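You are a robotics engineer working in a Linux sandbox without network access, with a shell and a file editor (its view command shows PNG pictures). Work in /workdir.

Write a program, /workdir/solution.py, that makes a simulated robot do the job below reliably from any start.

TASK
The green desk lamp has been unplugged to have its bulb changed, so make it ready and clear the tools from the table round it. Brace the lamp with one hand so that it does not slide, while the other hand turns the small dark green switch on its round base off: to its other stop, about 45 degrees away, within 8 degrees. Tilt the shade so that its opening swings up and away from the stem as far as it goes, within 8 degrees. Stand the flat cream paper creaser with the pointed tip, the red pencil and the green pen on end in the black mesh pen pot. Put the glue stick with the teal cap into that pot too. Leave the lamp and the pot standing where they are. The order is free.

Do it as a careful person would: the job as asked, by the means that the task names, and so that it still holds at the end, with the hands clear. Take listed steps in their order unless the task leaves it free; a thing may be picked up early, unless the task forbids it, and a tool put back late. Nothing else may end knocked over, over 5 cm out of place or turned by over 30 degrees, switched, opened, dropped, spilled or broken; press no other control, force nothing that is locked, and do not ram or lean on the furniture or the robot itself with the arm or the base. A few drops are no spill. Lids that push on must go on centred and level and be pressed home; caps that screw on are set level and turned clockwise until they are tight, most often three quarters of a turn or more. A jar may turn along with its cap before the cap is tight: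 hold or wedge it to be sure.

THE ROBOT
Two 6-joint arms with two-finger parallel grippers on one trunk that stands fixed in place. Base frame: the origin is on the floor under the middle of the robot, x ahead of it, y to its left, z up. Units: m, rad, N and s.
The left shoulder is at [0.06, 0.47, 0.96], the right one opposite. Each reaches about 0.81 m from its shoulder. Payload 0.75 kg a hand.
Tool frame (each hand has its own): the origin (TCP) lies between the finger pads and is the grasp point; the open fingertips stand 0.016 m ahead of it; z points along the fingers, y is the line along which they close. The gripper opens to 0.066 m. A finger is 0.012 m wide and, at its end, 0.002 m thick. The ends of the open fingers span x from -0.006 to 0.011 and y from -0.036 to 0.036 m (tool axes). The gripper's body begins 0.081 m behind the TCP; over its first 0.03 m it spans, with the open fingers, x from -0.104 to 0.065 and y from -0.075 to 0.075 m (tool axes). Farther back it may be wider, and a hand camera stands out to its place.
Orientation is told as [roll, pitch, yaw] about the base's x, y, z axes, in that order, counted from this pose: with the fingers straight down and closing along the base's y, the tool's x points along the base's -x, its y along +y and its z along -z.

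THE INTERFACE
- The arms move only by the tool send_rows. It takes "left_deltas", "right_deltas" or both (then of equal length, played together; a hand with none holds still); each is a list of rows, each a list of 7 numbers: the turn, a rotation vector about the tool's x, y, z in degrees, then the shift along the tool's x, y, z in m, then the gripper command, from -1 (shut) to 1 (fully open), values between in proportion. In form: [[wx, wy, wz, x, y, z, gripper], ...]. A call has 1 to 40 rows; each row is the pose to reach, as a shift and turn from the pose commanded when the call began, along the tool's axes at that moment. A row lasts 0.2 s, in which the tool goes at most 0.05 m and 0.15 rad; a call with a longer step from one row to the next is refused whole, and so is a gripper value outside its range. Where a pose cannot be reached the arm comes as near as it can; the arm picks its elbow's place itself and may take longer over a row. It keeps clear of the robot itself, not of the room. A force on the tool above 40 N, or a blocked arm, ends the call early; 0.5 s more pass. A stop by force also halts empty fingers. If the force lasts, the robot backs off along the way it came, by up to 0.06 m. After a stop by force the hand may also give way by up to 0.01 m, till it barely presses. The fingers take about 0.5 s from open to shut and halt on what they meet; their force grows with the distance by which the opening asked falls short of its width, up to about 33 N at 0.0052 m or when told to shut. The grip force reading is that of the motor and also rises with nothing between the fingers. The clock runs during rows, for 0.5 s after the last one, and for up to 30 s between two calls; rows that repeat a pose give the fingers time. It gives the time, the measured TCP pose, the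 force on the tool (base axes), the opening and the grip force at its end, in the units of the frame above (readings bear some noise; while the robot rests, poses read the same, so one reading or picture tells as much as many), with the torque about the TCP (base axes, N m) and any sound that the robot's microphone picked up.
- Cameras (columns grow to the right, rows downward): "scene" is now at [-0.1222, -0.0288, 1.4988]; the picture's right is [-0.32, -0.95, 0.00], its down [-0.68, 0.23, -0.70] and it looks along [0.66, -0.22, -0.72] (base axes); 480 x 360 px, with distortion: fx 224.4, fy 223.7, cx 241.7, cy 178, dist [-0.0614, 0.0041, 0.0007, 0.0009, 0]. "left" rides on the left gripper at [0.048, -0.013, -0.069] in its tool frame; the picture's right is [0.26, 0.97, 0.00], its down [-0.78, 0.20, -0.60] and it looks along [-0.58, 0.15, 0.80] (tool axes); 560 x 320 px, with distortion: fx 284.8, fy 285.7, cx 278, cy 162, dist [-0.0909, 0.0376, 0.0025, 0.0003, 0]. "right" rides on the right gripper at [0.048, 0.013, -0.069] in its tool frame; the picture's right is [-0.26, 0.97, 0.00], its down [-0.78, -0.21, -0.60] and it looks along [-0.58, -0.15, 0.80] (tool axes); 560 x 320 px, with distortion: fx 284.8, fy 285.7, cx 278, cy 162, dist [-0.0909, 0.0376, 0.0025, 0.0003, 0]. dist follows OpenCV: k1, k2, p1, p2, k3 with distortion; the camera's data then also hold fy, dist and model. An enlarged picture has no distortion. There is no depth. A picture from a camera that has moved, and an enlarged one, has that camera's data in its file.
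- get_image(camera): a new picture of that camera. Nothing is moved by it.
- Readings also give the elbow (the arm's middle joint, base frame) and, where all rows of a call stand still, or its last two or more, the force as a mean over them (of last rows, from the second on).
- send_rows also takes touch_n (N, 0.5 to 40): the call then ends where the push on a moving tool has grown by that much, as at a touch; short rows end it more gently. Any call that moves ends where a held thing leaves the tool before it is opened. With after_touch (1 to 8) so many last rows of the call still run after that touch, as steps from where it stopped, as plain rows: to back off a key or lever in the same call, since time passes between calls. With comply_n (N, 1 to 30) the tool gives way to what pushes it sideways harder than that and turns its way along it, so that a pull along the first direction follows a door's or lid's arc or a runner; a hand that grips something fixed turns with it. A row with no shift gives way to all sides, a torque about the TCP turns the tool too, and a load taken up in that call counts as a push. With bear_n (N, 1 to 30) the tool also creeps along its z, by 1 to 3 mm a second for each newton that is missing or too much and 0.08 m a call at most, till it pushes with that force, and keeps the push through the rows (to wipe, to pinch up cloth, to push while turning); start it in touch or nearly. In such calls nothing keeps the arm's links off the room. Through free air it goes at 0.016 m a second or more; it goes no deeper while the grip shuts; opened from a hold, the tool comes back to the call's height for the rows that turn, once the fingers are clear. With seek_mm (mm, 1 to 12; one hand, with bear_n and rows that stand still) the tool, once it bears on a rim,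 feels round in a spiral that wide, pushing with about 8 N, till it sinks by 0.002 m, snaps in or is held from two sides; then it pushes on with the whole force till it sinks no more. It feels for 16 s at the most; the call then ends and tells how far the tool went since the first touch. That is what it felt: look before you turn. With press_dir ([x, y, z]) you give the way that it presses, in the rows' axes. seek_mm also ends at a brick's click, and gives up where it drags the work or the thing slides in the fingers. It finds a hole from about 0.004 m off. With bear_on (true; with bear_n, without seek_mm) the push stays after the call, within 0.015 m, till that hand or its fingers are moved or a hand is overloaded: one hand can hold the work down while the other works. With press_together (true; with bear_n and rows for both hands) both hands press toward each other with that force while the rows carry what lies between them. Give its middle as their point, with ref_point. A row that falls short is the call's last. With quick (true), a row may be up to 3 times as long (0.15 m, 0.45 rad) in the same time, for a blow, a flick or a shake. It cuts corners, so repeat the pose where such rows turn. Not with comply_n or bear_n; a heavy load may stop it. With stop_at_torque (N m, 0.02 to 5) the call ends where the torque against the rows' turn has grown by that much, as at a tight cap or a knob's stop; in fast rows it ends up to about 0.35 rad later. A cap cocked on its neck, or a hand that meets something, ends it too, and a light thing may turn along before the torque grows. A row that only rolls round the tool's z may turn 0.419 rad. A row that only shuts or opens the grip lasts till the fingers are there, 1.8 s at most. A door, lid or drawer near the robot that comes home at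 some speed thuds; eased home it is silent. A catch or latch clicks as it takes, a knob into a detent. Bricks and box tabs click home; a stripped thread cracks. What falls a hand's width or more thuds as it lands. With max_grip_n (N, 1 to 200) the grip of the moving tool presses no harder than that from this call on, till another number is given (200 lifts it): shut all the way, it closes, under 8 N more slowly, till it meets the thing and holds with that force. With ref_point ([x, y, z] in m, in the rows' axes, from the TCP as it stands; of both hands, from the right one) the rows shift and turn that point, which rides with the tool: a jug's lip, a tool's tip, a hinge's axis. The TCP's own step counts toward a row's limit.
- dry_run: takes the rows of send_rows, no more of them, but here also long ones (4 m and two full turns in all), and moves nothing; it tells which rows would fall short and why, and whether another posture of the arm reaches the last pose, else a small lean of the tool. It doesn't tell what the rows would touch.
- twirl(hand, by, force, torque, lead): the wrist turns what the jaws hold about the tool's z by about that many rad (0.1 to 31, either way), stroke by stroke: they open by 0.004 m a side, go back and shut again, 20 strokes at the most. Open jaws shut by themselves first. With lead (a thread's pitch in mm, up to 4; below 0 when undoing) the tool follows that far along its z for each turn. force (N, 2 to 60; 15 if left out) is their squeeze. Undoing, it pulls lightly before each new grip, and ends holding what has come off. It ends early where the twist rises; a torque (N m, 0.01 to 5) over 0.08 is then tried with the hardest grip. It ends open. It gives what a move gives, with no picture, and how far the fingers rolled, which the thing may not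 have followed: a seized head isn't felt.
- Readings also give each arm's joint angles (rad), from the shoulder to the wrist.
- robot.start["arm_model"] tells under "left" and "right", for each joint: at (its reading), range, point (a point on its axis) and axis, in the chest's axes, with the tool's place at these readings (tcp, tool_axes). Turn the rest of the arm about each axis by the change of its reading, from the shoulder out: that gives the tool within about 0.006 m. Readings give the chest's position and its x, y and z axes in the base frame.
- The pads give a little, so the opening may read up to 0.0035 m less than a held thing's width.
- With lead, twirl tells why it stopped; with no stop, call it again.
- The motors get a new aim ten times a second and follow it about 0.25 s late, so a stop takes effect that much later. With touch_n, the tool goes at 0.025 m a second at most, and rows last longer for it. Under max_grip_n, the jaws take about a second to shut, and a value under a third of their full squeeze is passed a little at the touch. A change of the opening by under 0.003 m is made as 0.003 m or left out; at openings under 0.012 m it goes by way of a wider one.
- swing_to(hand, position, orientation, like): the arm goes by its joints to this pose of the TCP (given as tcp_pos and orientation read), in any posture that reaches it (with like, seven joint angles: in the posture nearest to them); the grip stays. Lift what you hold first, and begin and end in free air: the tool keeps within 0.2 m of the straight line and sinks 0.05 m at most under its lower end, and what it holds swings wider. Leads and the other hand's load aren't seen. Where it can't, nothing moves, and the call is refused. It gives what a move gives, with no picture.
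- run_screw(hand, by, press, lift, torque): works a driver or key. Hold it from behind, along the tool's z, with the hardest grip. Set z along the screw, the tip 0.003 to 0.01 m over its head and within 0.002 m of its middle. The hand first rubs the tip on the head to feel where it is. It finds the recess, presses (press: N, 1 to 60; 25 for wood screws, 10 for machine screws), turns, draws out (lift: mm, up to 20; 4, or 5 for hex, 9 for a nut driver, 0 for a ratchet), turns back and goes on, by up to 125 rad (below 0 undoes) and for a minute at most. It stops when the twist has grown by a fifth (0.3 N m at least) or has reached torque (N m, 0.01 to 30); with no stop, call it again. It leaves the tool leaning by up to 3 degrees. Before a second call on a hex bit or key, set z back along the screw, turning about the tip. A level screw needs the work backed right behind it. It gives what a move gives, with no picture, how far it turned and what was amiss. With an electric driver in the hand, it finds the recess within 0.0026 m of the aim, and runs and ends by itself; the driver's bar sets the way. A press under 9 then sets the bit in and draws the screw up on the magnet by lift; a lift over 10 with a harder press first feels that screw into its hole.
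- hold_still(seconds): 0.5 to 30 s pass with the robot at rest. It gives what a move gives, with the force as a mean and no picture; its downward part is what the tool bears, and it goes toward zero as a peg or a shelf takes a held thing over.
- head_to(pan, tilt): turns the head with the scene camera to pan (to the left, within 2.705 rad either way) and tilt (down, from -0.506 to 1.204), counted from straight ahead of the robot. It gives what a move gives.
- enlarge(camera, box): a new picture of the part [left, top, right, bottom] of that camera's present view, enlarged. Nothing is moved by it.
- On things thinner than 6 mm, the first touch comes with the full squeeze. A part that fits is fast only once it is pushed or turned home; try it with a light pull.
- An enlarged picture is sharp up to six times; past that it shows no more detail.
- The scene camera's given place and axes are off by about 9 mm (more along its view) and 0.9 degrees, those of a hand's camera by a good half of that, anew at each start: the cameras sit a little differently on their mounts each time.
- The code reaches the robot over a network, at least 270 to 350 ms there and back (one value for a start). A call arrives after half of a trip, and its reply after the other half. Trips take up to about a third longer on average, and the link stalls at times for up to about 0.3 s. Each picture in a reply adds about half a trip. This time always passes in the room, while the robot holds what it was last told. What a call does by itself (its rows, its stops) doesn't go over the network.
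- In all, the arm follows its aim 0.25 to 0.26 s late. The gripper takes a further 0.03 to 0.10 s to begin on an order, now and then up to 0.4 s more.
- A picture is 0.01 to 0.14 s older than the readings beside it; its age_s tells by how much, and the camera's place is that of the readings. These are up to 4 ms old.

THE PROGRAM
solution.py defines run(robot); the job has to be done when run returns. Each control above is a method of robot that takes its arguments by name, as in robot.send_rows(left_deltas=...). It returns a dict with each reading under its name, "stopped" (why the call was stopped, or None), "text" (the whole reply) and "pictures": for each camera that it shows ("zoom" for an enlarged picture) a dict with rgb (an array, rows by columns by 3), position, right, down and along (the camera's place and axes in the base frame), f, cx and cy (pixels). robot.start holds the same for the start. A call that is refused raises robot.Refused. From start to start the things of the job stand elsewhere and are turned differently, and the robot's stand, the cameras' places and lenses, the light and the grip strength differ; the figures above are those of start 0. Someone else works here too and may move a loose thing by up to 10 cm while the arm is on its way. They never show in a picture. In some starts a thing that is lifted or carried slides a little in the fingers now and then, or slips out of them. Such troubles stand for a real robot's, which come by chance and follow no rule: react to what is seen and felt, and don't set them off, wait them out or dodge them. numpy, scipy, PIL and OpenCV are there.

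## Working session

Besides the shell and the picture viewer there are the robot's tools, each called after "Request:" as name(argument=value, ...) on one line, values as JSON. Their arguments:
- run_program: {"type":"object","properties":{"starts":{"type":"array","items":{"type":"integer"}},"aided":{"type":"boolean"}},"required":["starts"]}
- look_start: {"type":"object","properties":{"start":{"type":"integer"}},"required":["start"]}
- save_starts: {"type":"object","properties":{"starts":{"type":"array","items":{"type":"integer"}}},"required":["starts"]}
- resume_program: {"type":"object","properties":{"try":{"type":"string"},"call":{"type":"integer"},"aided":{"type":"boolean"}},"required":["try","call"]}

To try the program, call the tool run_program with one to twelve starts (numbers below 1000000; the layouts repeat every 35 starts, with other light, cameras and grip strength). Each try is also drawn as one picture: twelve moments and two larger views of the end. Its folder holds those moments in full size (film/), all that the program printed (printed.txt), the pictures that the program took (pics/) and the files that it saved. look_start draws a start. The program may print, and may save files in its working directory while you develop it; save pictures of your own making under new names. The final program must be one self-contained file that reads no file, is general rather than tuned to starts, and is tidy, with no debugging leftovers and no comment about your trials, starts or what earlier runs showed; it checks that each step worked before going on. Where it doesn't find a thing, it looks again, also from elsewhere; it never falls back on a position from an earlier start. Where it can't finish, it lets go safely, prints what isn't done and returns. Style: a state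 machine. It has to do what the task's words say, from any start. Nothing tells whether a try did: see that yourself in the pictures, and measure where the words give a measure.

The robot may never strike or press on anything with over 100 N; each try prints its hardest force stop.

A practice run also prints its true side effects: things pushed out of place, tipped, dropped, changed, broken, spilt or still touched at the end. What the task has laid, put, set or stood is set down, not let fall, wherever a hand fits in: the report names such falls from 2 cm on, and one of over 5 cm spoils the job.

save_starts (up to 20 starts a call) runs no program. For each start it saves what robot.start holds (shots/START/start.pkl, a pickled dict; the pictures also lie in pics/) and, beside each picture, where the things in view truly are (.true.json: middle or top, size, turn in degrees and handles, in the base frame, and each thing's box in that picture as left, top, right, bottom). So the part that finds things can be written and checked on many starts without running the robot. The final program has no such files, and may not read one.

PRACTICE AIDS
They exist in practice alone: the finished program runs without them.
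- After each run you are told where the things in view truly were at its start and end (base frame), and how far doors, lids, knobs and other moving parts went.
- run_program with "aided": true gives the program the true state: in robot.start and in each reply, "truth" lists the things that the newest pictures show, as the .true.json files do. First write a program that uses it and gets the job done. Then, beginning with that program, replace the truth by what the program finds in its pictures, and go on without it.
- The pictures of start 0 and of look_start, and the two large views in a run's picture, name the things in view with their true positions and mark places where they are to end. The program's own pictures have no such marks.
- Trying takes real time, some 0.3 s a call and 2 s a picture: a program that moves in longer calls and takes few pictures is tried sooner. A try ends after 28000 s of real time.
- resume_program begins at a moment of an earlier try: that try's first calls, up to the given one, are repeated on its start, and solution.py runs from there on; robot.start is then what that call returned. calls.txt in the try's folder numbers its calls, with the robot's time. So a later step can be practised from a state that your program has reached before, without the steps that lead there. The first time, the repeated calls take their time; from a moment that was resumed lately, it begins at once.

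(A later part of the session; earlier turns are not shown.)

```bash
cd /workdir && cat src/30_things.py
```

```text
# ---------------------------------------------------------------- outlines

def outline_rows(points, colour, depth, tangent=0.0, outward=0.0, radius=0.0):
    """Places where a colour should end: beside a tangent by a radius, or in an outward direction.

    Sizes are given in mm; depth is how far the colour reaches inward from there.
    """
    rows = np.zeros((len(points), 12))
    rows[:, :3], rows[:, 3:6], rows[:, 6:9] = np.array(points) / 1000, tangent, outward
    rows[:, 9], rows[:, 10], rows[:, 11] = np.divide(radius, 1000), np.divide(depth, 1000), colour
    return rows


def flanks(start, end, radii, colour, count):
    """Both sides of a cone."""
    share = (np.arange(count) + 0.5) / count
    points, radius = start + share[:, None] * np.subtract(end, start), np.interp(share, [0, 1], np.broadcast_to(radii, 2))
    return np.concatenate([outline_rows(points, colour, radius, way * np.subtract(end, start), radius=radius) for way in (1, -1)])


def circle(height, radius, colour, depth, count, way=1):
    """A circle round the z axis with the colour inside it (way 1) or outside it (way -1)."""
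    spokes = ring(0, 1, count)
    return outline_rows(radius * spokes + height * UP, colour, depth, outward=way * spokes)


def band(start, end, radius, colour, count):
    """A coloured stretch of a rod that lies along x."""
    ends = outline_rows([(start, 0, 0), (end, 0, 0)], colour, 8, outward=[(-1, 0, 0), (1, 0, 0)])
    return np.r_[flanks((start, 0, 0), (end, 0, 0), radius, colour, count), ends]


def contrast(view, outline, origins, axes, reach):
    """For each pose and each row of the outline, how much the colour drops there; NaN if unseen."""
    points, tangent, outward = (outline[:, k:k + 3] @ np.swapaxes(axes, -1, -2) for k in (0, 3, 6))
    points = points + origins[:, None]
    rays = unit(points - view.position)
    across = unit(np.cross(tangent, rays) + outward - rays * (outward * rays).sum(-1, keepdims=True) + 1e-9)
    radius, depth, colour = outline[:, 9:10], outline[:, 10:11], outline[:, 11]
    return (view.colour_at(points + across * (radius - np.minimum(reach, depth)), colour)
            - view.colour_at(points + across * (radius + reach), colour))


def likeness(views, outline, origins, axes, reach):
    """How well an outline at each of these poses fits the pictures, summed over them."""
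    axes = np.broadcast_to(axes, (len(origins), 3, 3))
    return np.concatenate([sum(np.nansum(contrast(view, outline, origins[k:k + 2000], axes[k:k + 2000], reach), 1) for view in views)
                           for k in range(0, len(origins), 2000)]) / len(outline)


def evidence(views, outline, origin, axes):
    """The mean contrast over what is seen of an outline, and how many whole outlines that amounts to."""
    drops = np.array([contrast(view, outline, origin[None], axes[None], 0.0025) for view in views])
    seen = np.isfinite(drops).sum()
    return np.nansum(drops) / max(seen, 1), seen / len(outline)


def climb(score, guess, spread, reaches=(0.004, 0.003, 0.002, 0.002, 0.0015, 0.0015, 0.0012, 0.0012)):
    """The parameters near a guess at which score(parameters, reach) is highest."""
    rng = np.random.default_rng(0)
    guess, shape = np.array(guess, float), np.diag(np.square(spread))
    for reach in reaches:
        trials = rng.multivariate_normal(guess, shape, 60 * len(guess))
        trials[0] = guess
        best = trials[np.argsort(-score(trials, reach))[:6 * len(guess)]]
        step = best.mean(0) - guess
        guess, shape = guess + step, 0.1 * shape + np.atleast_2d(np.cov(best.T)) + 0.5 * np.outer(step, step)
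    return guess


def best_apart(trials, scores, spacing, count):
    """The best few trials that differ from each other by more than the spacing."""
    trials, chosen = trials[np.argsort(-scores)[:500]], []
    while len(trials) and len(chosen) < count:
        chosen.append(trials[0])
        trials = trials[np.any(np.abs(trials - trials[0]) > spacing, 1)]
    return chosen


def search(score, trials, spread, count=4):
    """The best parameters: the most promising trials are each refined."""
    peaks = np.array([climb(score, trial, spread) for trial in best_apart(trials, score(trials, 0.004), 3 * np.array(spread), count)])
    return peaks[score(peaks, 0.002).argmax()]


def spots(view, colour, z, step=4):
    """Where the patches of a colour in a picture would be, if they were at this height."""
    rows, columns = np.nonzero(blur(np.nan_to_num(view.colours[colour]), 1.5)[::step, ::step] > 0.35)
    return view.on_level(step * np.c_[columns, rows], z) if len(rows) else np.zeros((0, 3))


def on_table(xy, height=0.0):
    return np.c_[xy[:, :2], np.full(len(xy), TABLE + height)]


# ---------------------------------------------------------------- the things

class Lamp:
    """The desk lamp. Its own x points the way the shade swings; angles count from the stops to reach."""

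    STEM = np.array([(0, 0, 55), (-3.5, 0.3, 133), (-13.4, 1.7, 203), (-22.9, 5, 263), (-25.1, 4.2, 303), (-17.1, 2.7, 348)])
    SHADE = np.array([(0, 19.8), (40.2, 23.8), (58.5, 40.8), (72.2, 44), (113.2, 53.9)])
    LEVER = np.array([(0, 2.8), (39, 3.7)])
    # For each moving part: its pivot, its axis, and its own axes (z along the part) when at the stop.
    HINGES = {"shade": (np.array([0, 0, 0.375]), np.array([0, 1.0, 0]), about_y(-0.611) @ about_z(0.497) @ about_y(np.pi - 0.602)),
              "switch": (np.array([0.013, -0.0663, 0.024]), heading(-2.182), about_z(-0.611) @ about_y(1.143))}
    BODY = np.concatenate([circle(1, 85.5, LAMP_GREEN, 20, 40), circle(13.5, 85.5, LAMP_GREEN, 20, 40)]
                          + [flanks(a, b, 6, LAMP_GREEN, 4) for a, b in zip(STEM, STEM[1:])])
    OUTLINES = {"shade": np.concatenate([circle(t, r, LAMP_GREEN, 15, n) for (t, r), n in zip(SHADE[::2], (12, 24, 48))]
                                        + [flanks(t * UP, u * UP, (r, s), LAMP_GREEN, 6) for (t, r), (u, s) in (SHADE[:2], SHADE[3:])]),
                "switch": np.r_[flanks(2 * UP, 36 * UP, (2.6, 3.5), DARK_GREEN, 10), outline_rows([39 * UP], DARK_GREEN, 6, outward=UP)]}

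    def __init__(self):
        self.place = np.zeros(3)
        self.angles = {"shade": np.radians(36), "switch": np.radians(45)}

    def frame(self, place=None):
        place = self.place if place is None else place
        return place * [1, 1, 0] + TABLE * UP, about_z(place[..., 2])

    def part_frame(self, part, angle=None, place=None):
        origin, axes = self.frame(place)
        pivot, axis, at_stop = self.HINGES[part]
        return origin + axes @ pivot, axes @ turn(np.multiply.outer(self.angles[part] if angle is None else angle, axis)) @ at_stop

    def part_cones(self, part, angle=None):
        origin, axes = self.part_frame(part, angle)
        profile = (self.SHADE if part == "shade" else self.LEVER) / 1000
        return [(origin + t * axes[:, 2], origin + u * axes[:, 2], r, s) for (t, r), (u, s) in zip(profile, profile[1:])]

    def base_cones(self):
        origin = self.frame()[0]
        return [(origin + low * UP, origin + high * UP, r, s)
                for low, high, r, s in ((0, 0.0135, 0.0855, 0.0855), (0.0135, 0.025, 0.0855, 0.062), (0.025, 0.058, 0.027, 0.012))]

    def stem_cones(self):
        origin, axes = self.frame()
        points = origin + self.STEM @ axes.T / 1000
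        return [(a, b, 0.006, 0.006) for a, b in zip(points, points[1:])]

    def cones(self):
        return self.base_cones() + self.stem_cones() + self.part_cones("shade") + self.part_cones("switch")

    def score(self, views, trials, reach):
        """Trials hold x, y, yaw and the angles of the shade and the switch."""
        place = trials[:, :3]
        return (2 * likeness(views, self.BODY, *self.frame(place), reach)
                + likeness(views, self.OUTLINES["shade"], *self.part_frame("shade", trials[:, 3], place), 1.5 * reach)
                + likeness(views, self.OUTLINES["switch"], *self.part_frame("switch", trials[:, 4], place), reach))

    def parameters(self):
        return np.r_[self.place, self.angles["shade"], self.angles["switch"]]

    def find(self, table, views):
        centres = spots(table, LAMP_GREEN, TABLE + 0.02, 6)
        if len(centres) == 0:
            return False
        centre = search(lambda xy, reach: likeness([table], self.BODY[:80], on_table(xy), np.eye(3), 2 * reach), centres[:, :2], [0.004] * 2, 1)
        yaw, shade = combinations(np.arange(-np.pi, np.pi, 0.04), self.angles["shade"] + np.array([-0.1, 0, 0.1]))
        trials = np.c_[np.tile(centre, (len(yaw), 1)), yaw, shade, np.full(len(yaw), self.angles["switch"])]
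        found = search(partial(self.score, views + [table]), trials, [0.002, 0.002, 0.07, 0.07, 1e-4], 6)
        self.place, self.angles["shade"] = found[:3], found[3]
        return evidence([table], self.BODY[:80], *self.frame())[0] > 0.3

    def track(self, views):
        """Refine where the lamp stands. Tells whether it is still about there."""
        start, spread = self.parameters(), np.array([0.003, 0.003, 0.03])

        def score(places, reach):
            trials = np.c_[places, np.tile(start[3:], (len(places), 1))]
            return self.score(views, trials, reach) - 0.01 * length((places - start[:3]) / spread) ** 2

        self.place = climb(score, self.place, spread)
        clarity, seen = evidence(views, self.BODY[:80], *self.frame())
        return clarity > 0.3 or seen < 0.2

    def offset(self, view, spread):
        """By how much the lamp seems shifted to a hand's camera."""
        parts = [(self.BODY, *self.frame())] + [(self.OUTLINES[part], *self.part_frame(part)) for part in self.angles]

        def score(shifts, reach):
            return (sum(likeness([view], outline, origin + shifts, axes, reach * spread / 0.003) for outline, origin, axes in parts)
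                    - 0.003 * (length(shifts) / spread) ** 2)

        return climb(score, np.zeros(3), [spread] * 3)

    def measure(self, part, views, spread):
        """Measure a part's angle, its pivot being known to about the spread. Tells how well the pictures show it."""
        def score(trials, reach):
            pivot, axes = self.part_frame(part, trials[:, 0])
            return likeness(views, self.OUTLINES[part], pivot + trials[:, 1:], axes, reach) - 0.005 * (length(trials[:, 1:]) / spread) ** 2

        trials = np.array(combinations(np.radians(np.arange(-9.0, 60, 3)), *[np.array([-spread, 0, spread])] * 3)).T
        found = search(score, trials, [0.04] + [spread / 2] * 3, 3)
        self.angles[part] = found[0]
        pivot, axes = self.part_frame(part)
        return np.prod(evidence(views, self.OUTLINES[part], pivot + found[1:], axes))


class Pot:
    RADIUS, HEIGHT, FLOOR = 0.04, 0.098, 0.004
    OUTLINE = np.r_[circle(2, 39, BLACK, 8, 36), circle(96, 40, BLACK, 1.5, 24), circle(96, 36.5, BLACK, 1.5, 24, -1),
                    flanks(0 * UP, 96 * UP, 39, BLACK, 8)]

    def __init__(self):
        self.centre = np.zeros(3)

    def cones(self):
        return [(self.centre, self.centre + self.HEIGHT * UP, self.RADIUS, self.RADIUS)]

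    def wall_distance(self, points):
        offset = points - self.centre
        return np.hypot(length(offset[..., :2]) - self.RADIUS + 0.002, np.maximum(offset[..., 2] - self.HEIGHT + 0.002, 0)) - 0.002

    def find(self, views, around, extent):
        """Look for the pot within a square. Tells whether it is there."""
        centres = around[:2] + np.array(combinations(*[np.arange(-extent, extent, 0.004)] * 2)).T
        centres = centres[likeness(views[:1], self.OUTLINE[::4], on_table(centres), np.eye(3), 0.004).argsort()[-3000:]]
        best = search(lambda xy, reach: likeness(views, self.OUTLINE, on_table(xy), np.eye(3), reach), centres, [0.002, 0.002])
        clarity, seen = evidence(views, self.OUTLINE, at_height(best, TABLE), np.eye(3))
        if clarity < 0.12 or seen < 0.3:
            return False
        self.centre = at_height(best, TABLE)
        return True


class Tool:
    """A thing for the pot: a rod along its own x, with its width along y."""

    def __init__(self, name, size, holds, colour, colour_at, outline, stands=False):
        """Sizes in mm. It can be gripped at the holds along it; its main colour is centred on colour_at."""
        self.name, self.colour, self.colour_at, self.outline, self.stands = name, colour, colour_at / 1000, outline, stands
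        (self.length, self.width, self.thickness), self.holds = np.array(size) / 1000, np.array(holds) / 1000
        self.centre, self.axes = None, np.eye(3)

    def ends(self):
        return self.centre + np.outer([-0.5, 0.5], self.length * self.axes[:, 0])

    def upright(self):
        return self.axes[2, 0] > 0.7

    def cones(self):
        return [] if self.centre is None else [(*self.ends(), self.width / 2, self.width / 2)]

    def balls(self, centre, axes):
        reach = self.length / 2 - self.width / 2
        return np.c_[centre + np.outer(np.linspace(-reach, reach, 10), axes[:, 0]), np.full(10, self.width / 2)]

    def resting(self, trials, upright):
        """Poses on the table for rows of x, y and yaw."""
        if upright:
            return on_table(trials, self.length / 2), np.tile(about_y(-np.pi / 2), (len(trials), 1, 1))
        return on_table(trials, self.thickness / 2), about_z(trials[:, 2])

    def find(self, views):
        """Look for it on the table, wherever the first view shows its colour. Tells whether it was found."""
        found = []
        for upright in (False, True)[:1 + self.stands]:
            marks = spots(views[0], self.colour, TABLE + (self.length / 2 + self.colour_at if upright else self.thickness / 2))
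            if len(marks) == 0:
                continue
            index, yaw = combinations(np.arange(len(marks)), [0.0] if upright else np.arange(0, 2 * np.pi, 0.09))
            trials = np.c_[(marks[index] - (not upright) * self.colour_at * heading(yaw))[:, :2], yaw]
            hint = likeness(views[:1], self.outline[::5], *self.resting(trials, upright), 0.004)
            best = search(lambda trials, reach: likeness(views, self.outline, *self.resting(trials, upright), reach),
                          trials[np.argsort(-hint)[:3000]], [0.003, 0.003, 0.04], 6)
            pose = [part[0] for part in self.resting(best[None], upright)]
            clarity, seen = evidence(views, self.outline, *pose)
            found.append((clarity * (1.15 if upright else 1), seen, pose))
        clarity, seen, pose = max(found, key=lambda one: one[0] * one[1], default=(0, 0, None))
        if clarity < 0.3 or seen < 0.5:
            return False
        self.centre, self.axes = pose
        return True


def the_tools():
    """In the order in which they go into the pot: the short ones first, so that they stay out of the hand's way."""
    blade = np.array([(x, y * np.interp(x, [52, 85], [11, 1]), 0) for x in np.arange(-80, 81, 10) for y in (-1, 1)])
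    creaser = np.r_[outline_rows(blade, WHITE, np.abs(blade[:, 1]), outward=np.sign(blade) * [0, 1, 0]),
                    outline_rows([(-85, y, 0) for y in (-6, -2, 2, 6)], WHITE, 10, outward=(-1, 0, 0))]
    return [Tool("glue stick", (97, 25, 25), (-35, 36), TEAL, 29, np.r_[flanks((-46, 0, 0), (6, 0, 0), 12, WHITE, 6),
                                                              flanks((10, 0, 0), (46, 0, 0), 12.3, TEAL, 7),
                                                              circle(0, 12, TEAL, 10, 12)[:, [2, 0, 1, 5, 3, 4, 8, 6, 7, 9, 10, 11]]
                                                              + 0.045 * np.eye(12)[0]], stands=True),
            Tool("pen", (142, 10.4, 10), (-48, -38, 36, 46), PEN_GREEN, -21, np.r_[band(-62, 20, 5, PEN_GREEN, 10), band(20, 55, 4.8, BLACK, 4)]),
            Tool("paper creaser", (170, 22, 5), (-60, -45, 42), WHITE, -15, creaser),
            Tool("pencil", (172, 7.6, 7.4), (-56, -42, 42, 58), RED, 4, np.r_[band(-63, 71, 3.7, RED, 14), band(-76, -64, 3.7, WHITE, 1)])]


def cone_corners(start, end, start_radius, end_radius, margin=0.0):
    """Points whose hull is a cone, grown by a margin."""
    along = unit(end - start)
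    across = unit(np.cross(along, [0.3, 0.9, 0.01]))
    spokes = turn(np.outer(np.linspace(0, 2 * np.pi, 16, endpoint=False), along)) @ across
    return np.r_[start - margin * along + (start_radius + margin) * spokes, end + margin * along + (end_radius + margin) * spokes]


class Clutter:
    """The room taken by the pale things on the table (cord, plug, bottles), carved out of several pictures."""

    CELL, HEIGHT, LOOP_HEIGHT, LOOP_REACH = 0.005, 0.17, 0.11, 0.21

    def __init__(self, views, known_cones, lamp):
        self.low = np.r_[TableMap.LOW, TABLE + self.CELL]
        axes = [np.arange(low, high, self.CELL) for low, high in zip(self.low, np.r_[TableMap.HIGH, TABLE + self.HEIGHT])]
        points = np.stack(np.meshgrid(*axes, indexing="ij"), -1)
        votes = np.array([self.vote(view, points.reshape(len(points), -1, 3), known_cones, 0.08 if k else 0.3) for k, view in enumerate(views)])
        votes = votes.reshape(-1, *points.shape[:-1])
        possible, count = (votes >= 0).all(0), votes.sum(0)
        standing = np.logical_and.accumulate(possible & (count >= 2), 2)
        loop = (length((points - lamp)[..., :2]) < self.LOOP_REACH) & (points[..., 2] < TABLE + self.LOOP_HEIGHT)
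        self.taken = standing | binary_propagation(standing & loop, np.ones((3, 3, 3)), possible & loop & (count + votes[0] >= 3))
        self.distances = distance_transform_edt(~self.taken) * self.CELL

    @staticmethod
    def vote(view, points, known_cones, least):
        """1 where a picture shows something pale, -1 where it shows something else, 0 where it can't tell."""
        bare = View(view.picture, view.position, view.axes, view.clear.copy()).hide([cone_corners(*cone, 0.002) for cone in known_cones])
        pale = (np.nan_to_num(np.maximum(view.colours[WHITE], view.colours[TEAL])) > least).astype(np.uint8)
        pale = cv2.morphologyEx(pale, cv2.MORPH_OPEN, np.ones((3, 3), np.uint8))
        marks = cv2.dilate(pale, np.ones((3, 3), np.uint8)) + cv2.dilate(pale | (1 - bare.clear), np.ones((7, 7), np.uint8))
        marks, seen = bare.resample(points, marks)
        return (marks.astype(np.int8) - 1) * (seen & ((points - view.position) @ view.axes[:, 2] > 0.05))

    def distance(self, points):
        index = (points - self.low) / self.CELL
        inside = np.clip(np.round(index), 0, np.array(self.distances.shape) - 1).astype(int)
        return np.hypot(self.distances[inside[..., 0], inside[..., 1], inside[..., 2]], length(index - inside) * self.CELL)
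```

```bash
cd /workdir && cat src/40_planning.py src/50_arm.py
```

```text
# ---------------------------------------------------------------- keeping clear

MAX_OPENING, LEAST_GAP = 0.066, 0.002
FINGERTIP = np.array([0.0035, 0.0, 0.016])
PLATFORM_FRONT, PLATFORM_TOP = 0.17, 0.835


def finger_balls(opening):
    """Balls (x, y, z, radius in tool axes) that fill the two fingers."""
    one = [(x, r, z, r) for z, r, xs in ((14, 2, (0.5, 6.5)), (7, 3, (-2, 8)), (-1, 4.5, (-4, 9.5)), (-11, 6.5, (-6, 11)),
                                         (-23, 9, (-9, 12)), (-36, 11, (-13, 15)), (-51, 12, (-19, 0, 19)),
                                         (-68, 12, (-11, 11))) for x in xs]
    one = np.array(one) / 1000 + [0, opening / 2, 0, 0]
    return np.r_[one, one * [1, -1, 1, 1]]


def finger_solids(opening):
    """Corners of two wedges that cover the fingers with a little to spare."""
    sections = np.array([(18, -4, 10, 4), (-20, -20, 18, 21), (-58, -35, 33, 28)]) / 1000
    sections = np.concatenate([np.linspace(a, b, 6) for a, b in zip(sections, sections[1:])])
    wedge = np.array([(x, opening / 2 + y, z) for z, back, front, thick in sections for x in (back, front) for y in (-0.0025, thick)])
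    return np.array([wedge, wedge * [1, -1, 1]])


def body_balls(side):
    """Balls that cover the rail, the two camera housings and the wrist with a little to spare."""
    rail = [(x, y, -88, 15) for x in (-12, 12) for y in np.linspace(-62, 62, 7)]
    housing = [(x, y, z, 19) for x, z in ((-77, -124), (-102, -113)) for y in (-12, 12)] + [(-48, 0, -130, 16)]
    camera = [(53, -13 * side, -82, 16), (33, -13 * side, -86, 9)]
    wrist = [(-6, 0, -120, 34), (0, 0, -160, 36), (0, 0, -200, 38)]
    return (np.array(rail + housing + camera + wrist) + [0, 0, 0, 3]) / 1000


def hand_balls(side, opening):
    return np.r_[finger_balls(opening), body_balls(side)]


def arm_balls(side, q, carried):
    """Centres and radii of the balls of a whole arm; carried are those that ride on the tool."""
    tcp, axes, elbow, forearm = forward(side, q)
    hand = tcp[:, None] + carried[:, :3] @ np.swapaxes(axes, 1, 2)
    lower = elbow[:, None] + np.linspace(0, 0.26, 7)[:, None] * forearm[:, None, :, 2]
    upper = elbow[:, None] + np.array([0.2, 0.4, 0.6])[:, None] * (shoulder(side) - elbow)[:, None]
    return np.concatenate([hand, lower, upper], 1), np.r_[carried[:, 3], [0.05, 0.043, 0.041, 0.045, 0.055, 0.055, 0.047], [0.065] * 3]


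def cone_distance(start, end, start_radius, end_radius, points):
    """Signed distance of points from a solid cone with flat ends."""
    size = length(end - start)
    offset = points - start
    along = offset @ ((end - start) / size)
    radial = np.sqrt(np.maximum(np.einsum("...i,...i", offset, offset) - along ** 2, 0))
    flare = (end_radius - start_radius) / size
    side = (radial - start_radius - flare * np.clip(along, 0, size)) / np.hypot(1, flare)
    ends = np.maximum(-along, along - size)
    return np.hypot(np.maximum(side, 0), np.maximum(ends, 0)) + np.minimum(np.maximum(side, ends), 0)


def solids(cones):
    """Distance functions of cones."""
    return [partial(cone_distance, *cone) for cone in cones]


def table_distance(points):
    return points[..., 2] - TABLE


def platform_distance(points):
    return np.maximum(points[..., 0] - PLATFORM_FRONT, points[..., 2] - PLATFORM_TOP)


def balls_distance(centres, radii, points):
    squares = (points ** 2).sum(-1)[..., None] - 2 * points @ centres.T + (centres ** 2).sum(-1)
    return (np.sqrt(np.maximum(squares, 0)) - radii).min(-1)


class Space:
    """The room that one arm has to move in.

    Obstacles, targets and doubts are distance functions. The working balls among the carried
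    ones may touch the targets; doubts are kept clear of where that can be done.
    """

    def __init__(self, side, carried, obstacles, targets, doubts, working):
        self.side, self.carried, self.obstacles, self.targets, self.doubts = side, carried, obstacles, targets, doubts
        self.working = np.flatnonzero(working)

    def clearance(self, q):
        q = np.asarray(q)
        flat = q.reshape(-1, 6)
        gaps = [self.batch(flat[k:k + 400]) for k in range(0, len(flat), 400)]
        return np.concatenate(gaps or [np.zeros(0)]).reshape(q.shape[:-1])

    def batch(self, q):
        centres, radii = arm_balls(self.side, q, self.carried)

        def nearest(distances):
            return np.min([distance(centres) for distance in distances] + [np.ones(centres.shape[:2])], 0) - radii

        target, doubt = nearest(self.targets), nearest(self.doubts)
        target[:, self.working] = 1.0
        hand = len(self.carried)
        own = length(centres[:, :hand] - shoulder(self.side) + 0.04 * UP) - radii[:hand] - 0.11
        doubt = np.maximum(doubt, LEAST_GAP + 0.001 + 0.02 * doubt)
        return np.minimum(np.min([nearest(self.obstacles), target, doubt], (0, 2)), own.min(-1))

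    def route(self, start, goal, margin=0.025):
        """Waypoints from start to goal that keep the margin, or as much of it as the two ends allow."""
        ends = np.array([start, goal])
        at_ends = self.clearance(ends)

        def passable(a, b):
            q = np.linspace(a, b, 2 + int(travel(a, b) / 0.012))
            needed = np.min([gap - 0.003 + 0.1 * travel(q, end) for gap, end in zip(at_ends, ends)], 0)
            return np.all(self.clearance(q) > np.minimum(margin, needed))

        if passable(start, goal):
            return ends
        rng = np.random.default_rng(0)
        trees = [[(start,)], [(goal,)]]
        for attempt in range(1500):
            grown, other = trees[attempt % 2], trees[1 - attempt % 2]
            aim = start + rng.uniform() * (goal - start) + rng.normal(size=6) * [0.3, 0.4, 0.4, 0.5, 0.5, 0.5]
            aim = np.clip(aim, JOINT_LOW, JOINT_HIGH)
            branch = min(grown, key=lambda path: travel(path[-1], aim))
            aim = branch[-1] + (aim - branch[-1]) * min(1, rng.uniform(0.05, 0.3) / travel(branch[-1], aim))
            if not passable(branch[-1], aim):
                continue
            grown.append(branch + (aim,))
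            link = min(other, key=lambda path: travel(path[-1], aim))
            if passable(aim, link[-1]):
                path = list(grown[-1] + link[::-1])[::1 - 2 * (attempt % 2)]
                short = [0]
                while short[-1] < len(path) - 1:
                    short.append(next(k for k in range(len(path) - 1, short[-1], -1)
                                      if k == short[-1] + 1 or passable(path[short[-1]], path[k])))
                return np.array([path[k] for k in short])
        raise Trouble("there is no clear way for the arm")


def travel(a, b):
    """About how far the hand's parts go between two postures."""
    return length((np.asarray(a) - b) * [0.55, 0.55, 0.42, 0.18, 0.22, 0.12])


def solve_line(side, tcps, axes):
    """Joint angles along rows of poses (..., n), and the least room that they leave to the limits."""
    q, room = inverse(side, tcps, np.broadcast_to(axes, tcps.shape + (3,)))
    smooth = np.abs(np.diff(q, axis=-2)).max((-1, -2), initial=0) < 1.0
    return q, np.where(smooth, room.min(-1), -1.0)


def merit(room, gap):
    """How good a way is, from the room to the joints' limits and the gap to the surroundings."""
    good = (room > 0.02) & (gap > LEAST_GAP)
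    return np.where(good, np.sqrt(np.clip(room / 0.3, 0, 1)) + 2 * np.sqrt(np.clip((gap - LEAST_GAP) / 0.018, 0, 1)), -np.inf)


def judge(side, tcps, axes, spaces, bonus=0.0, most=1500):
    """Joint angles and merit of many ways, each a few poses (ways, poses, 3) with a space for each pose."""
    q, room = solve_line(side, tcps, axes)
    hope = merit(room, 1.0) + bonus
    alive = np.argsort(-hope)[:min(most, np.isfinite(hope).sum())]
    gap = np.zeros(len(q))
    gap[alive] = 1.0
    for k, space in reversed(list(enumerate(spaces))):
        gap[alive] = np.minimum(gap[alive], space.clearance(q[alive, k]))
        alive = alive[gap[alive] > LEAST_GAP]
    return q, merit(room, gap) + bonus


# ---------------------------------------------------------------- moving

class Arm:
    """One arm, moved in calibrated joint angles with its friction allowed for."""

    FRICTION = np.array([0.004, 0.017, 0.0095, 0.004, 0.008, 0.007])

    def __init__(self, rig, name):
        self.rig, self.name, self.side = rig, name, SIDES[name]
        self.command = self.read_joints()
        self.droop = np.array([0, 0.018, 0.0045, 0, 0.001, 0])
        self.direction = np.zeros(6)
        self.grip = 1.0
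        self.engaged = False

    def read_joints(self):
        return np.delete(np.array(self.rig.state[self.name + "_joint angles"], float), 2)

    def joints(self):
        q = self.read_joints()
        return q + self.rig.calibration.joint_errors(self.side, q)

    def pose(self):
        return forward(self.side, self.joints())[:2]

    def opening(self):
        return self.rig.state[self.name + "_opening"]

    def balls(self):
        centres, radii = arm_balls(self.side, self.joints()[None], hand_balls(self.side, self.opening()))
        return centres[0], radii

    def distance(self):
        """The distance function of this arm as it stands, with a margin."""
        centres, radii = self.balls()
        return partial(balls_distance, centres, radii + 0.012)

    def follow(self, waypoints, speed=0.2, opening=None, learn=True, **options):
        """Go through waypoints, easing in and out. Tells why the move was stopped, if it was."""
        waypoints = np.array(waypoints)
        marks = np.r_[0, np.cumsum(travel(waypoints[1:], waypoints[:-1]) + 1e-9)]
        count = int(np.ceil(1.5 * marks[-1] / (0.2 * speed)))
        ease = np.linspace(0, 1, count + 2)[1:]
        path = np.stack([np.interp(marks[-1] * ease ** 2 * (3 - 2 * ease), marks, q) for q in waypoints.T], -1)
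        commands, turning_point = [], waypoints[0].copy()
        for q in path:
            moved = np.abs(q - turning_point) > 0.002
            self.direction = np.where(moved, np.sign(q - turning_point), self.direction)
            turning_point = np.where(moved, q, turning_point)
            commands.append(q - self.rig.calibration.joint_errors(self.side, q) - self.droop + self.FRICTION * self.direction)
        if opening is not None:
            self.grip = grip_value(opening)
        stopped = self.send(commands + commands[-1:], **options)
        if learn and not stopped:
            miss = np.clip(self.joints() - waypoints[-1], -0.015, 0.015)
            self.droop += 0.7 * miss * (np.abs(waypoints[-1] - waypoints[0]) > 0.002)
        return stopped

    def send(self, commands, **options):
        """Play joint commands as rows of tool poses."""
        fine = []
        for a, b in zip([self.command] + commands[:-1], commands):
            (p, q), (r, s) = forward(self.side, [a, b])[:2]
            steps = max(length(q - p) / 0.045, length(turn_vector(r.T @ s)) / 0.135, 1e-3)
            fine.extend(np.linspace(a, b, 1 + int(np.ceil(steps)))[1:])
        for k in range(0, len(fine), 40):
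            origin, origin_axes = forward(self.side, self.command)[:2]
            tcps, axes = forward(self.side, fine[k:k + 40])[:2]
            rows = np.c_[np.degrees(turn_vector(origin_axes.T @ axes)), (tcps - origin) @ origin_axes, np.full(len(tcps), self.grip)]
            reply = self.rig.call("send_rows", **{self.name + "_deltas": rows.tolist()}, **options)
            self.command = fine[k:k + 40][-1]
            if reply["stopped"]:
                self.command = self.read_joints()
                return reply["stopped"]
        return None

    def settle(self, goal, tolerance=0.0012):
        """Nudge the arm until the tool rests at this posture."""
        tcp, axes = forward(self.side, goal)[:2]
        for _ in range(3):
            if length(self.pose()[0] - tcp) < tolerance and length(turn_vector(self.pose()[1].T @ axes)) < 0.02:
                break
            self.follow([self.joints(), goal])

    def line(self, tcp, axes=None, speed=0.08, settle=False, **options):
        """Move the tool straight to a pose."""
        start, start_axes = self.pose()
        axes = start_axes if axes is None else axes
        share = np.linspace(0, 1, 9)[:, None]
        q, room = solve_line(self.side, start + share * (tcp - start),
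                             start_axes @ turn(share * turn_vector(start_axes.T @ axes)))
        if room < -0.03:
            raise Trouble(f"the {self.name} arm can't go that way")
        stopped = self.follow(q, speed, **options)
        if settle and not stopped:
            self.settle(q[-1])
        return stopped

    def set_opening(self, opening, **options):
        self.grip = grip_value(opening)
        self.send([self.command] * 4, **options)


def grip_value(opening):
    return float(np.clip(2 * opening / MAX_OPENING - 1, -1, 1))


class Rig:
    """The robot with its latest readings, its cameras and their calibration."""

    def __init__(self, robot):
        self.robot, self.state = robot, robot.start
        self.calibration = Calibration()
        self.arms = {name: Arm(self, name) for name in SIDES}
        self.overview, self.table = None, None
        for name, side in SIDES.items():
            picture = robot.start["pictures"][name]
            axes = Rotation.from_euler("xyz", robot.start[name + "_orientation"]).as_matrix() @ FINGERS_DOWN
            self.calibration.mount[side] = (axes.T @ (picture["position"] - np.array(robot.start[name + "_tcp_pos"])),
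                                            axes.T @ camera_axes(picture))

    def call(self, control, **arguments):
        try:
            reply = getattr(self.robot, control)(**arguments)
        except self.robot.Refused as refusal:
            raise Trouble(f"{control} was refused: {refusal}") from refusal
        if "clock" in reply:
            self.state = reply
        return reply

    def picture(self, camera):
        return self.call("get_image", camera=camera)["pictures"][camera]

    def arm_solids(self, arms):
        corners = unit(np.array(combinations(*[[-1, 0, 1]] * 3)).T + 1e-9)
        return [centre + 1.05 * radius * corners for arm in arms for centre, radius in zip(*arm.balls())]

    def close_up(self, points, least=84):
        """An enlarged scene picture that holds these points."""
        view = self.calibration.scene_view(self.overview)
        pixels = view.project(np.reshape(points, (-1, 3)))
        width = min(max(least, *(np.ptp(pixels, axis=0) * [1, 4 / 3])), view.size[0])
        half = np.array([width / 2, width * 3 / 8])
        middle = np.clip((pixels.min(0) + pixels.max(0)) / 2, half, view.size - half)
        box = np.round(np.r_[middle - half, middle + half]).astype(int).tolist()
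        picture = self.call("enlarge", camera="scene", box=box)["pictures"]["zoom"]
        return self.calibration.scene_view(picture).hide(self.arm_solids(self.arms.values()))

    def tiles(self, xs, ys):
        """Enlarged pictures of the table between these lines."""
        return [self.close_up([(x, y, TABLE) for x in depth for y in (width[0] - 0.015, width[1] + 0.015)])
                for depth in zip(xs, xs[1:]) for width in zip(ys, ys[1:])]

    def map_table(self):
        self.call("head_to", pan=0.0, tilt=0.85)
        self.overview = self.picture("scene")
        self.table = TableMap(self.tiles([0.19, 0.44, 0.8], [-0.53, -0.26, 0.01, 0.28, 0.55]))

    def hand_look(self, arm):
        """A hand picture; where it shows enough of the table, it also refines the calibration."""
        picture, q = self.picture(arm.name), arm.read_joints()
        clear = View(picture, *self.calibration.camera_in_tool(arm.side)).hide(finger_solids(arm.opening())).clear
        self.calibration.register(arm.side, q, picture, clear, self.table, self.overview)
        others = [other for other in self.arms.values() if other is not arm]
        return View(picture, *self.calibration.hand_pose(arm.side, q), clear).hide(self.arm_solids(others))
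```

```bash
cd /workdir && cat src/60_plans.py src/70_job.py
```

```text
# ---------------------------------------------------------------- planning the steps

ATTITUDES = np.r_[leaning(0.0, 0.0, np.radians(np.arange(0, 360, 15))),
                  leaning(*np.radians(combinations(np.arange(0, 360, 15), np.arange(15, 106, 15), np.arange(0, 360, 22.5))))]
# The shut fingers' ends, finely, for working out where they touch a thing.
PUSHER = np.array([(3.5 - 0.08 * depth + way * (3 - 0.09 * depth), 0, 16 - depth, 1.6 + 0.38 * depth)
                   for depth in np.arange(1.5, 28, 2.5) for way in (-1, 1)]) / 1000
# Where along the part to push, how far the aim may be off, how far to go past the stop,
# and pairs of an offset along the hinge and how far the fingers reach past the aim.
PUSHES = {"switch": (0.029, 0.0035, np.radians(8), [(0, 0.002), (0, 0.011)]),
          "shade": (0.085, 0.007, np.radians(1), [(offset, 0.002) for offset in (-0.03, -0.015, 0, 0.015, 0.03)])}
HOVER = 0.055


class Plan(SimpleNamespace):
    """A way for one arm: at least the arm, joint angles q of its main poses, and its merit."""


def best_plans(arm, q, merits, count=1, **more):
    """The best few ways that differ from each other."""
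    order, plans = np.argsort(-merits)[:np.isfinite(merits).sum()], []
    while len(order) and len(plans) < count:
        k = order[0]
        plans.append(Plan(arm=arm, q=q[k], merit=merits[k], **{name: values[k] for name, values in more.items()}))
        order = order[travel(q[order, -1], q[k, -1]) > 0.06]
    return plans


def best_of(plans, failure):
    if not plans:
        raise Trouble(failure)
    return max(plans, key=lambda plan: plan.merit)


class Desk:
    """What is known of the things on the table, and the plans that follow from it."""

    def __init__(self, rig):
        self.rig, self.arms = rig, list(rig.arms.values())
        self.lamp, self.pot, self.tools = Lamp(), Pot(), the_tools()
        self.clutter, self.front = None, 1.0

    def other(self, arm):
        return self.arms[1 - self.arms.index(arm)]

    def tool_cones(self, but=None):
        return [cone for tool in self.tools if tool is not but for cone in tool.cones()]

    def space(self, arm, opening=None, tool=None, grip=None, lamp=None, targets=(), touching=False):
        """The room for an arm. A tool is left out of it, and is carried if its pose in the grip is given.

        If touching, the fingertips and that tool may touch the table; they may always touch the targets.
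        """
        hand = hand_balls(arm.side, arm.opening() if opening is None else opening)
        carried = hand if grip is None else np.r_[hand, tool.balls(*grip)]
        obstacles = solids((self.lamp.cones() if lamp is None else lamp) + self.tool_cones(tool))
        obstacles += [self.pot.wall_distance, platform_distance, self.other(arm).distance()] + [table_distance] * (not touching)
        doubts = [self.clutter.distance if self.clutter else lambda points: points[..., 2] - TABLE - Clutter.HEIGHT]
        working = np.r_[hand[:, 2] > -0.015, np.ones(len(carried) - len(hand), bool)]
        return Space(arm.side, carried, obstacles, solids(targets) + [table_distance] * touching, doubts, working)

    def plan_look(self, arm, target, distance, direction):
        """A posture from which the hand's camera sees a point, about along a direction."""
        position, lens_axes = self.rig.calibration.camera_in_tool(arm.side)
        rays = ATTITUDES @ lens_axes @ unit([0.0, -0.2, 1])
        tcps = target - distance * rays - ATTITUDES @ position
        strain = travel(inverse(arm.side, tcps, ATTITUDES)[0], HOME)
        q, merits = judge(arm.side, tcps[:, None], ATTITUDES[:, None], [self.space(arm)], 5 * rays @ unit(direction) - strain, 400)
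        return best_of(best_plans(arm, q, merits), "there is no place to look from")

    # The lamp

    def brace_plans(self, arm):
        """Ways to take the stem between the fingers, low down."""
        origin, lamp_axes = self.lamp.frame()
        heights, towards, tilt, roll = combinations([0.08, 0.1, 0.125, 0.15, 0.18], np.radians(np.arange(0, 360, 12)),
                                                    np.radians([50, 60, 70, 80, 90]), [0, np.pi])
        stem = np.stack([np.interp(1000 * heights, Lamp.STEM[:, 2], column) for column in Lamp.STEM.T], -1) / 1000
        axes = leaning(towards, tilt, roll)
        tcps = origin + stem @ lamp_axes.T - axes @ [0.0035, 0, 0.002]
        tcps = np.stack([tcps - back * axes[..., 2] for back in (HOVER, HOVER / 2, 0)], 1)
        q, merits = judge(arm.side, tcps, axes[:, None], [self.space(arm, 0.045)] * 3, -6 * heights)
        return best_plans(arm, q, merits, 25, tcps=tcps, axes=axes)

    def touch_points(self, part, angle, axes, offsets, overlaps):
        """TCPs at which shut fingers, coming from behind, just touch a part at an angle; and the way they push."""
        pivot, part_axes = self.lamp.part_frame(part, angle)
        hinge = self.lamp.frame()[1] @ Lamp.HINGES[part][1]
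        way = unit(np.cross(part_axes[:, 2], hinge))
        aims = pivot + PUSHES[part][0] * part_axes[:, 2] + offsets @ [hinge, np.cross(hinge, way)]
        tcps = aims - axes @ FINGERTIP + overlaps[:, None] * axes[..., 2] - 0.08 * way
        tips, surfaces = PUSHER[:, :3] @ np.swapaxes(axes, 1, 2), solids(self.lamp.part_cones(part, angle))
        for _ in range(12):
            gap = np.min([surface(tcps[:, None] + tips) - PUSHER[:, 3] for surface in surfaces], (0, 2))
            tcps = tcps + gap[:, None] * way
        return tcps, way

    def push_path(self, part, axes, offsets, overlaps, count, past_stop):
        """TCPs from a hover to just behind a part, and on with it to its stop."""
        angles = np.linspace(self.lamp.angles[part], -past_stop, count)
        touches, ways = zip(*[self.touch_points(part, angle, axes, offsets, overlaps) for angle in angles])
        behind = touches[0] - 2 * PUSHES[part][1] * ways[0]
        return np.stack([behind - HOVER * axes[..., 2], behind, *touches], 1), angles

    def push_plans(self, arm, part):
        """Ways to push a part to its stop that forgive a small error of aim."""
        _, error, past_stop, aims = PUSHES[part]
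        pivot = self.lamp.part_frame(part)[0]
        attitudes = ATTITUDES[inverse(arm.side, pivot - PUSHES[part][0] * UP * (1 if part == "shade" else -1), ATTITUDES)[1] > -0.15]
        attitude, aim = combinations(np.arange(len(attitudes)), np.arange(len(aims)))
        axes, offsets, overlaps = attitudes[attitude], np.array(aims)[aim] * [1, 0], np.array(aims)[aim, 1]
        tcps, angles = self.push_path(part, axes, offsets, overlaps, 3, past_stop)
        rest = self.lamp.base_cones() + self.lamp.stem_cones() + self.lamp.part_cones("shade" if part == "switch" else "switch")
        spaces = [self.space(arm, 0.0, lamp=rest, targets=self.lamp.part_cones(part, angle)) for angle in np.r_[angles[[0, 0]], angles]]
        q, merits = judge(arm.side, tcps, axes[:, None], spaces, most=4000)
        alive = np.flatnonzero(np.isfinite(merits))
        slopes = []
        for k, angle in enumerate(angles):
            for miss in error * np.array([(1, 0), (-1, 0), (0, 1), (0, -1)]):
                moved, way = self.touch_points(part, angle, axes[alive], offsets[alive] + miss, overlaps[alive])
                slopes.append(np.abs((moved - tcps[alive, k + 2]) @ way) / error)
        merits[alive] -= np.where(np.max(slopes, 0) < 2, np.max(slopes, 0) + 2 * np.mean(slopes, 0), np.inf)
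        return best_plans(arm, q, merits, 25, axes=axes, offsets=offsets, overlaps=overlaps)

    def plan_braced_push(self, part):
        """A way for one arm to hold the lamp and one for the other to push the part."""
        pairs = []
        for arm in self.arms:
            holder = self.other(arm)
            pushes = self.push_plans(arm, part)
            for brace in self.brace_plans(holder) if pushes else []:
                centres, radii = arm_balls(holder.side, brace.q[-1:], hand_balls(holder.side, 0.012))
                for push in pushes:
                    balls = arm_balls(arm.side, push.q, hand_balls(arm.side, 0.0))
                    gap = (balls_distance(centres[0], radii, balls[0]) - balls[1]).min() - 0.012
                    if gap > LEAST_GAP:
                        pairs.append(Plan(brace=brace, push=push, merit=0.6 * brace.merit + push.merit + merit(1.0, gap)))
        return best_of(pairs, f"the hands can't get at the {part} together")

    # The tools

    def grasp_plans(self, arm, tool, centre, tool_axes, holds):
        """Ways to take a tool that rests at this pose: from a hover, down to it and up with it."""
        along = tool_axes[:, 0]
        if along[2] > 0.7:
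            towards, tilt, roll = combinations(np.radians(np.arange(0, 360, 15)), np.radians([0, 15, 30, 45]), [0, np.pi])
            hold, axes = np.full(len(tilt), tool.holds.max()), leaning(towards, tilt, roll)
            tcps = centre + hold[:, None] * along - axes @ [0.0035, 0, 0.008]
        else:
            hold, tilt, roll = combinations(holds, np.radians([-45, -30, -15, 0, 15, 30, 45]), [0, np.pi])
            axes = leaning(bearing(along), tilt, roll)
            corners = axes @ np.array([(-0.0015, 0, 0.016), (0.0085, 0, 0.016)]).T
            tcps = centre + hold[:, None] * along - corners.mean(2)
            tcps[:, 2] = TABLE + max(0.0, tool.thickness / 2 - 0.007) - corners[:, 2].min(1)
        tcps = np.stack([tcps - HOVER * axes[..., 2], tcps - HOVER / 2 * axes[..., 2], tcps, tcps + 0.03 * UP, tcps + 0.06 * UP], 1)
        reaching = self.space(arm, tool.width + 0.024, tool, touching=True)
        q, merits = judge(arm.side, tcps, axes[:, None], [reaching] * 3 + [self.space(arm, tool.width, tool)] * 2, -0.5 * np.abs(tilt))
        plans = [Plan(arm=arm, q=q[k], merit=merits[k], tcps=tcps[k], axes=axes[k], hold=hold[k], grip=relative(tcps[k, 2], axes[k], centre, tool_axes))
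                 for k in np.argsort(-merits)[:np.isfinite(merits).sum()]]
        return plans

    def insert_plans(self, arm, tool, grip):
        """Ways to lower a held tool into the pot, the end that is farther from the fingers first."""
        down = grip[1][:, 0] * np.sign((grip[0] - FINGERTIP) @ grip[1][:, 0])
        foot = grip[0] + tool.length / 2 * down
        spots_in_pot = np.r_[[np.zeros(3)], ring(0, 0.011, 6), ring(0, 0.021, 10)] + self.pot.centre + (Pot.FLOOR + 0.004) * UP
        leans = np.r_[[np.eye(3)], turn(ring(0, 0.2, 6))]
        spot, lean, spin = combinations(np.arange(len(spots_in_pot)), np.arange(len(leans)), np.radians(np.arange(0, 360, 15)))
        axes = leans[lean] @ about_z(spin) @ Rotation.align_vectors(-UP, down)[0].as_matrix()
        rises = np.array([Pot.HEIGHT + 0.022, 0.08, 0.04, 0])
        tcps = (spots_in_pot[spot] - axes @ foot)[:, None] + rises[:, None] * leans[lean][:, None, :, 2]
        tcps = np.concatenate([tcps, tcps[:, -1:], tcps[:, -1:] + 0.04 * unit(UP - axes[:, None, :, 2])], 1)
        sight = unit(tcps[:, 0] - self.rig.table.position)
        bonus = 0.7 * np.minimum(np.abs((sight * axes[..., 1]).sum(1)), 0.5) - 0.3 * (lean > 0)
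        if tool.stands:
            bonus += 45 * length((spots_in_pot[spot] - self.pot.centre)[:, :2])
        spaces = [self.space(arm, tool.width, tool, grip, touching=True)] * 4 + [self.space(arm, tool.width + 0.012, tool)] * 2
        q, merits = judge(arm.side, tcps, axes[:, None], spaces, bonus, 3000)
        return best_plans(arm, q, merits, tcps=tcps, axes=axes)

    def direct_plans(self, arm, tool, centre, tool_axes, known):
        """Grasps after which the same arm can put the tool into the pot; known keeps what has been worked out."""
        plans = []
        for grasp in self.grasp_plans(arm, tool, centre, tool_axes, tool.holds):
            key = arm.name, *np.round(np.r_[100 * grasp.grip[0], 10 * grasp.grip[1][:, 0]]).astype(int)
            if key not in known and grasp.merit + 4 > max([plan.merit for plan in plans], default=0):
                known[key] = self.insert_plans(arm, tool, grasp.grip)
            plans += [Plan(**dict(vars(grasp), merit=grasp.merit + insert.merit)) for insert in known.get(key, [])]
        return plans


def relative(origin, axes, point, point_axes):
    """A pose as seen from a frame."""
    return (point - origin) @ axes, axes.T @ point_axes


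# ---------------------------------------------------------------- the job

class Job:
    """The state machine. Each state is a method that returns the next state, or None at the end."""

    def __init__(self, robot):
        self.rig = Rig(robot)
        self.desk = Desk(self.rig)
        self.lamp, self.pot, self.arms = self.desk.lamp, self.desk.pot, self.desk.arms
        self.plan = None

    def go(self, arm, q, space=None, speed=0.25):
        """Move through free air."""
        stopped = arm.follow((space or self.desk.space(arm)).route(arm.joints(), q), speed)
        if stopped:
            raise Trouble(f"the {arm.name} arm was stopped: {stopped}")

    def withdraw(self, arm):
        """Take the empty hand away from what it worked on, and out of the scene camera's view."""
        if arm.engaged:
            tcp, axes = arm.pose()
            arm.line(tcp - HOVER * axes[:, 2])
            arm.engaged = False
        if travel(arm.joints(), HOME) > 0.05:
            self.go(arm, HOME)

    def survey(self, hand_views=()):
        """Find again whatever stands or lies on the table."""
        table = TableMap(self.rig.tiles([0.17, 0.72], [-0.5, 0.0, 0.5]))
        if not self.lamp.place.any() or not self.lamp.track([table, *hand_views]):
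            if not self.lamp.find(table, [self.rig.calibration.scene_view(self.rig.overview), *hand_views]):
                raise Trouble("the lamp is not to be seen")
        if not self.pot.find([table], np.array([0.45, 0.0]), 0.5):
            raise Trouble("the pot is not to be seen")
        for tool in self.desk.tools:
            if not tool.find([table]):
                tool.centre = None
        return table

    def calibrate(self):
        for arm in self.arms:
            arm.follow([arm.joints(), HOME])
        self.rig.map_table()
        self.survey()
        looks = []
        for arm in self.arms:
            base = self.lamp.frame()[0]
            for target, direction in (((0.36, 0.32 * arm.side, TABLE), (0.15, 0, -1)), (base + (0, 0.07 * arm.side, 0), (-0.1, -0.8 * arm.side, -1)),
                                      (base + (-0.07, 0.05 * arm.side, 0), (0.7, -0.2 * arm.side, -1))):
                self.go(arm, self.desk.plan_look(arm, np.array(target), 0.3, direction).q[0])
                if not self.rig.calibration.matches[arm.side]:
                    self.rig.calibration.fit_fingertips(arm.side, self.rig.picture(arm.name))
                view = self.rig.hand_look(arm)
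                looks.append((view, arm.side, arm.read_joints(), self.rig.calibration.play[arm.side]))
            self.withdraw(arm)
        views = [View(view.picture, *self.rig.calibration.hand_pose(side, q, play=play), view.clear) for view, side, q, play in looks]
        table = self.survey(views)
        known = self.lamp.cones() + self.pot.cones() + self.desk.tool_cones()
        self.desk.clutter = Clutter([table] + views, known, self.lamp.frame()[0])

    def sight_lamp(self, arm, part):
        """Look at the lamp from close by. Gives the views, and by how much it seems shifted to that hand."""
        before = self.lamp.place.copy()
        hand = self.rig.hand_look(arm)
        base = self.rig.close_up(ring(self.lamp.frame()[0] + 0.02 * UP, 0.11))
        if not self.lamp.track([base] + [hand] * (part == "switch")) or length((self.lamp.place - before)[:2]) > 0.012:
            raise Trouble("the lamp has been moved")
        scene = base if part == "switch" else self.rig.close_up(ring(self.lamp.part_frame(part)[0] - 0.05 * UP, 0.13))
        return [scene, hand], self.lamp.offset(hand, 0.002 if part == "switch" else 0.005)

    def brace(self, brace):
        holder, planned = brace.arm, self.lamp.frame()[0]
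        holder.set_opening(0.045)
        self.go(holder, brace.q[0])
        shift = self.sight_lamp(holder, "switch")[1]
        holder.engaged = True
        holder.line(brace.tcps[-1] + shift + self.lamp.frame()[0] - planned, brace.axes, settle=True)
        holder.set_opening(0.0)
        if not 0.005 < holder.opening() < 0.018:
            raise Trouble("the fingers missed the stem")

    def push(self, push, part):
        arm = push.arm
        arm.set_opening(0.0)
        self.go(arm, push.q[0])
        shift = self.sight_lamp(arm, part)[1]
        tcps = self.desk.push_path(part, push.axes[None], push.offsets[None], push.overlaps[None], 7, PUSHES[part][2])[0][0] + shift
        q, room = solve_line(arm.side, tcps, push.axes)
        arm.engaged = True
        arm.line(tcps[1], push.axes, settle=True)
        arm.follow(np.r_[[arm.joints()], q[2:]], 0.03, learn=False)
        arm.line(tcps[-1] - 2.5 * PUSHES[part][1] * unit(tcps[-1] - tcps[-2]), push.axes, learn=False)
        arm.line(tcps[-2] - HOVER * push.axes[:, 2], push.axes)
        arm.engaged = False
        return tcps
```

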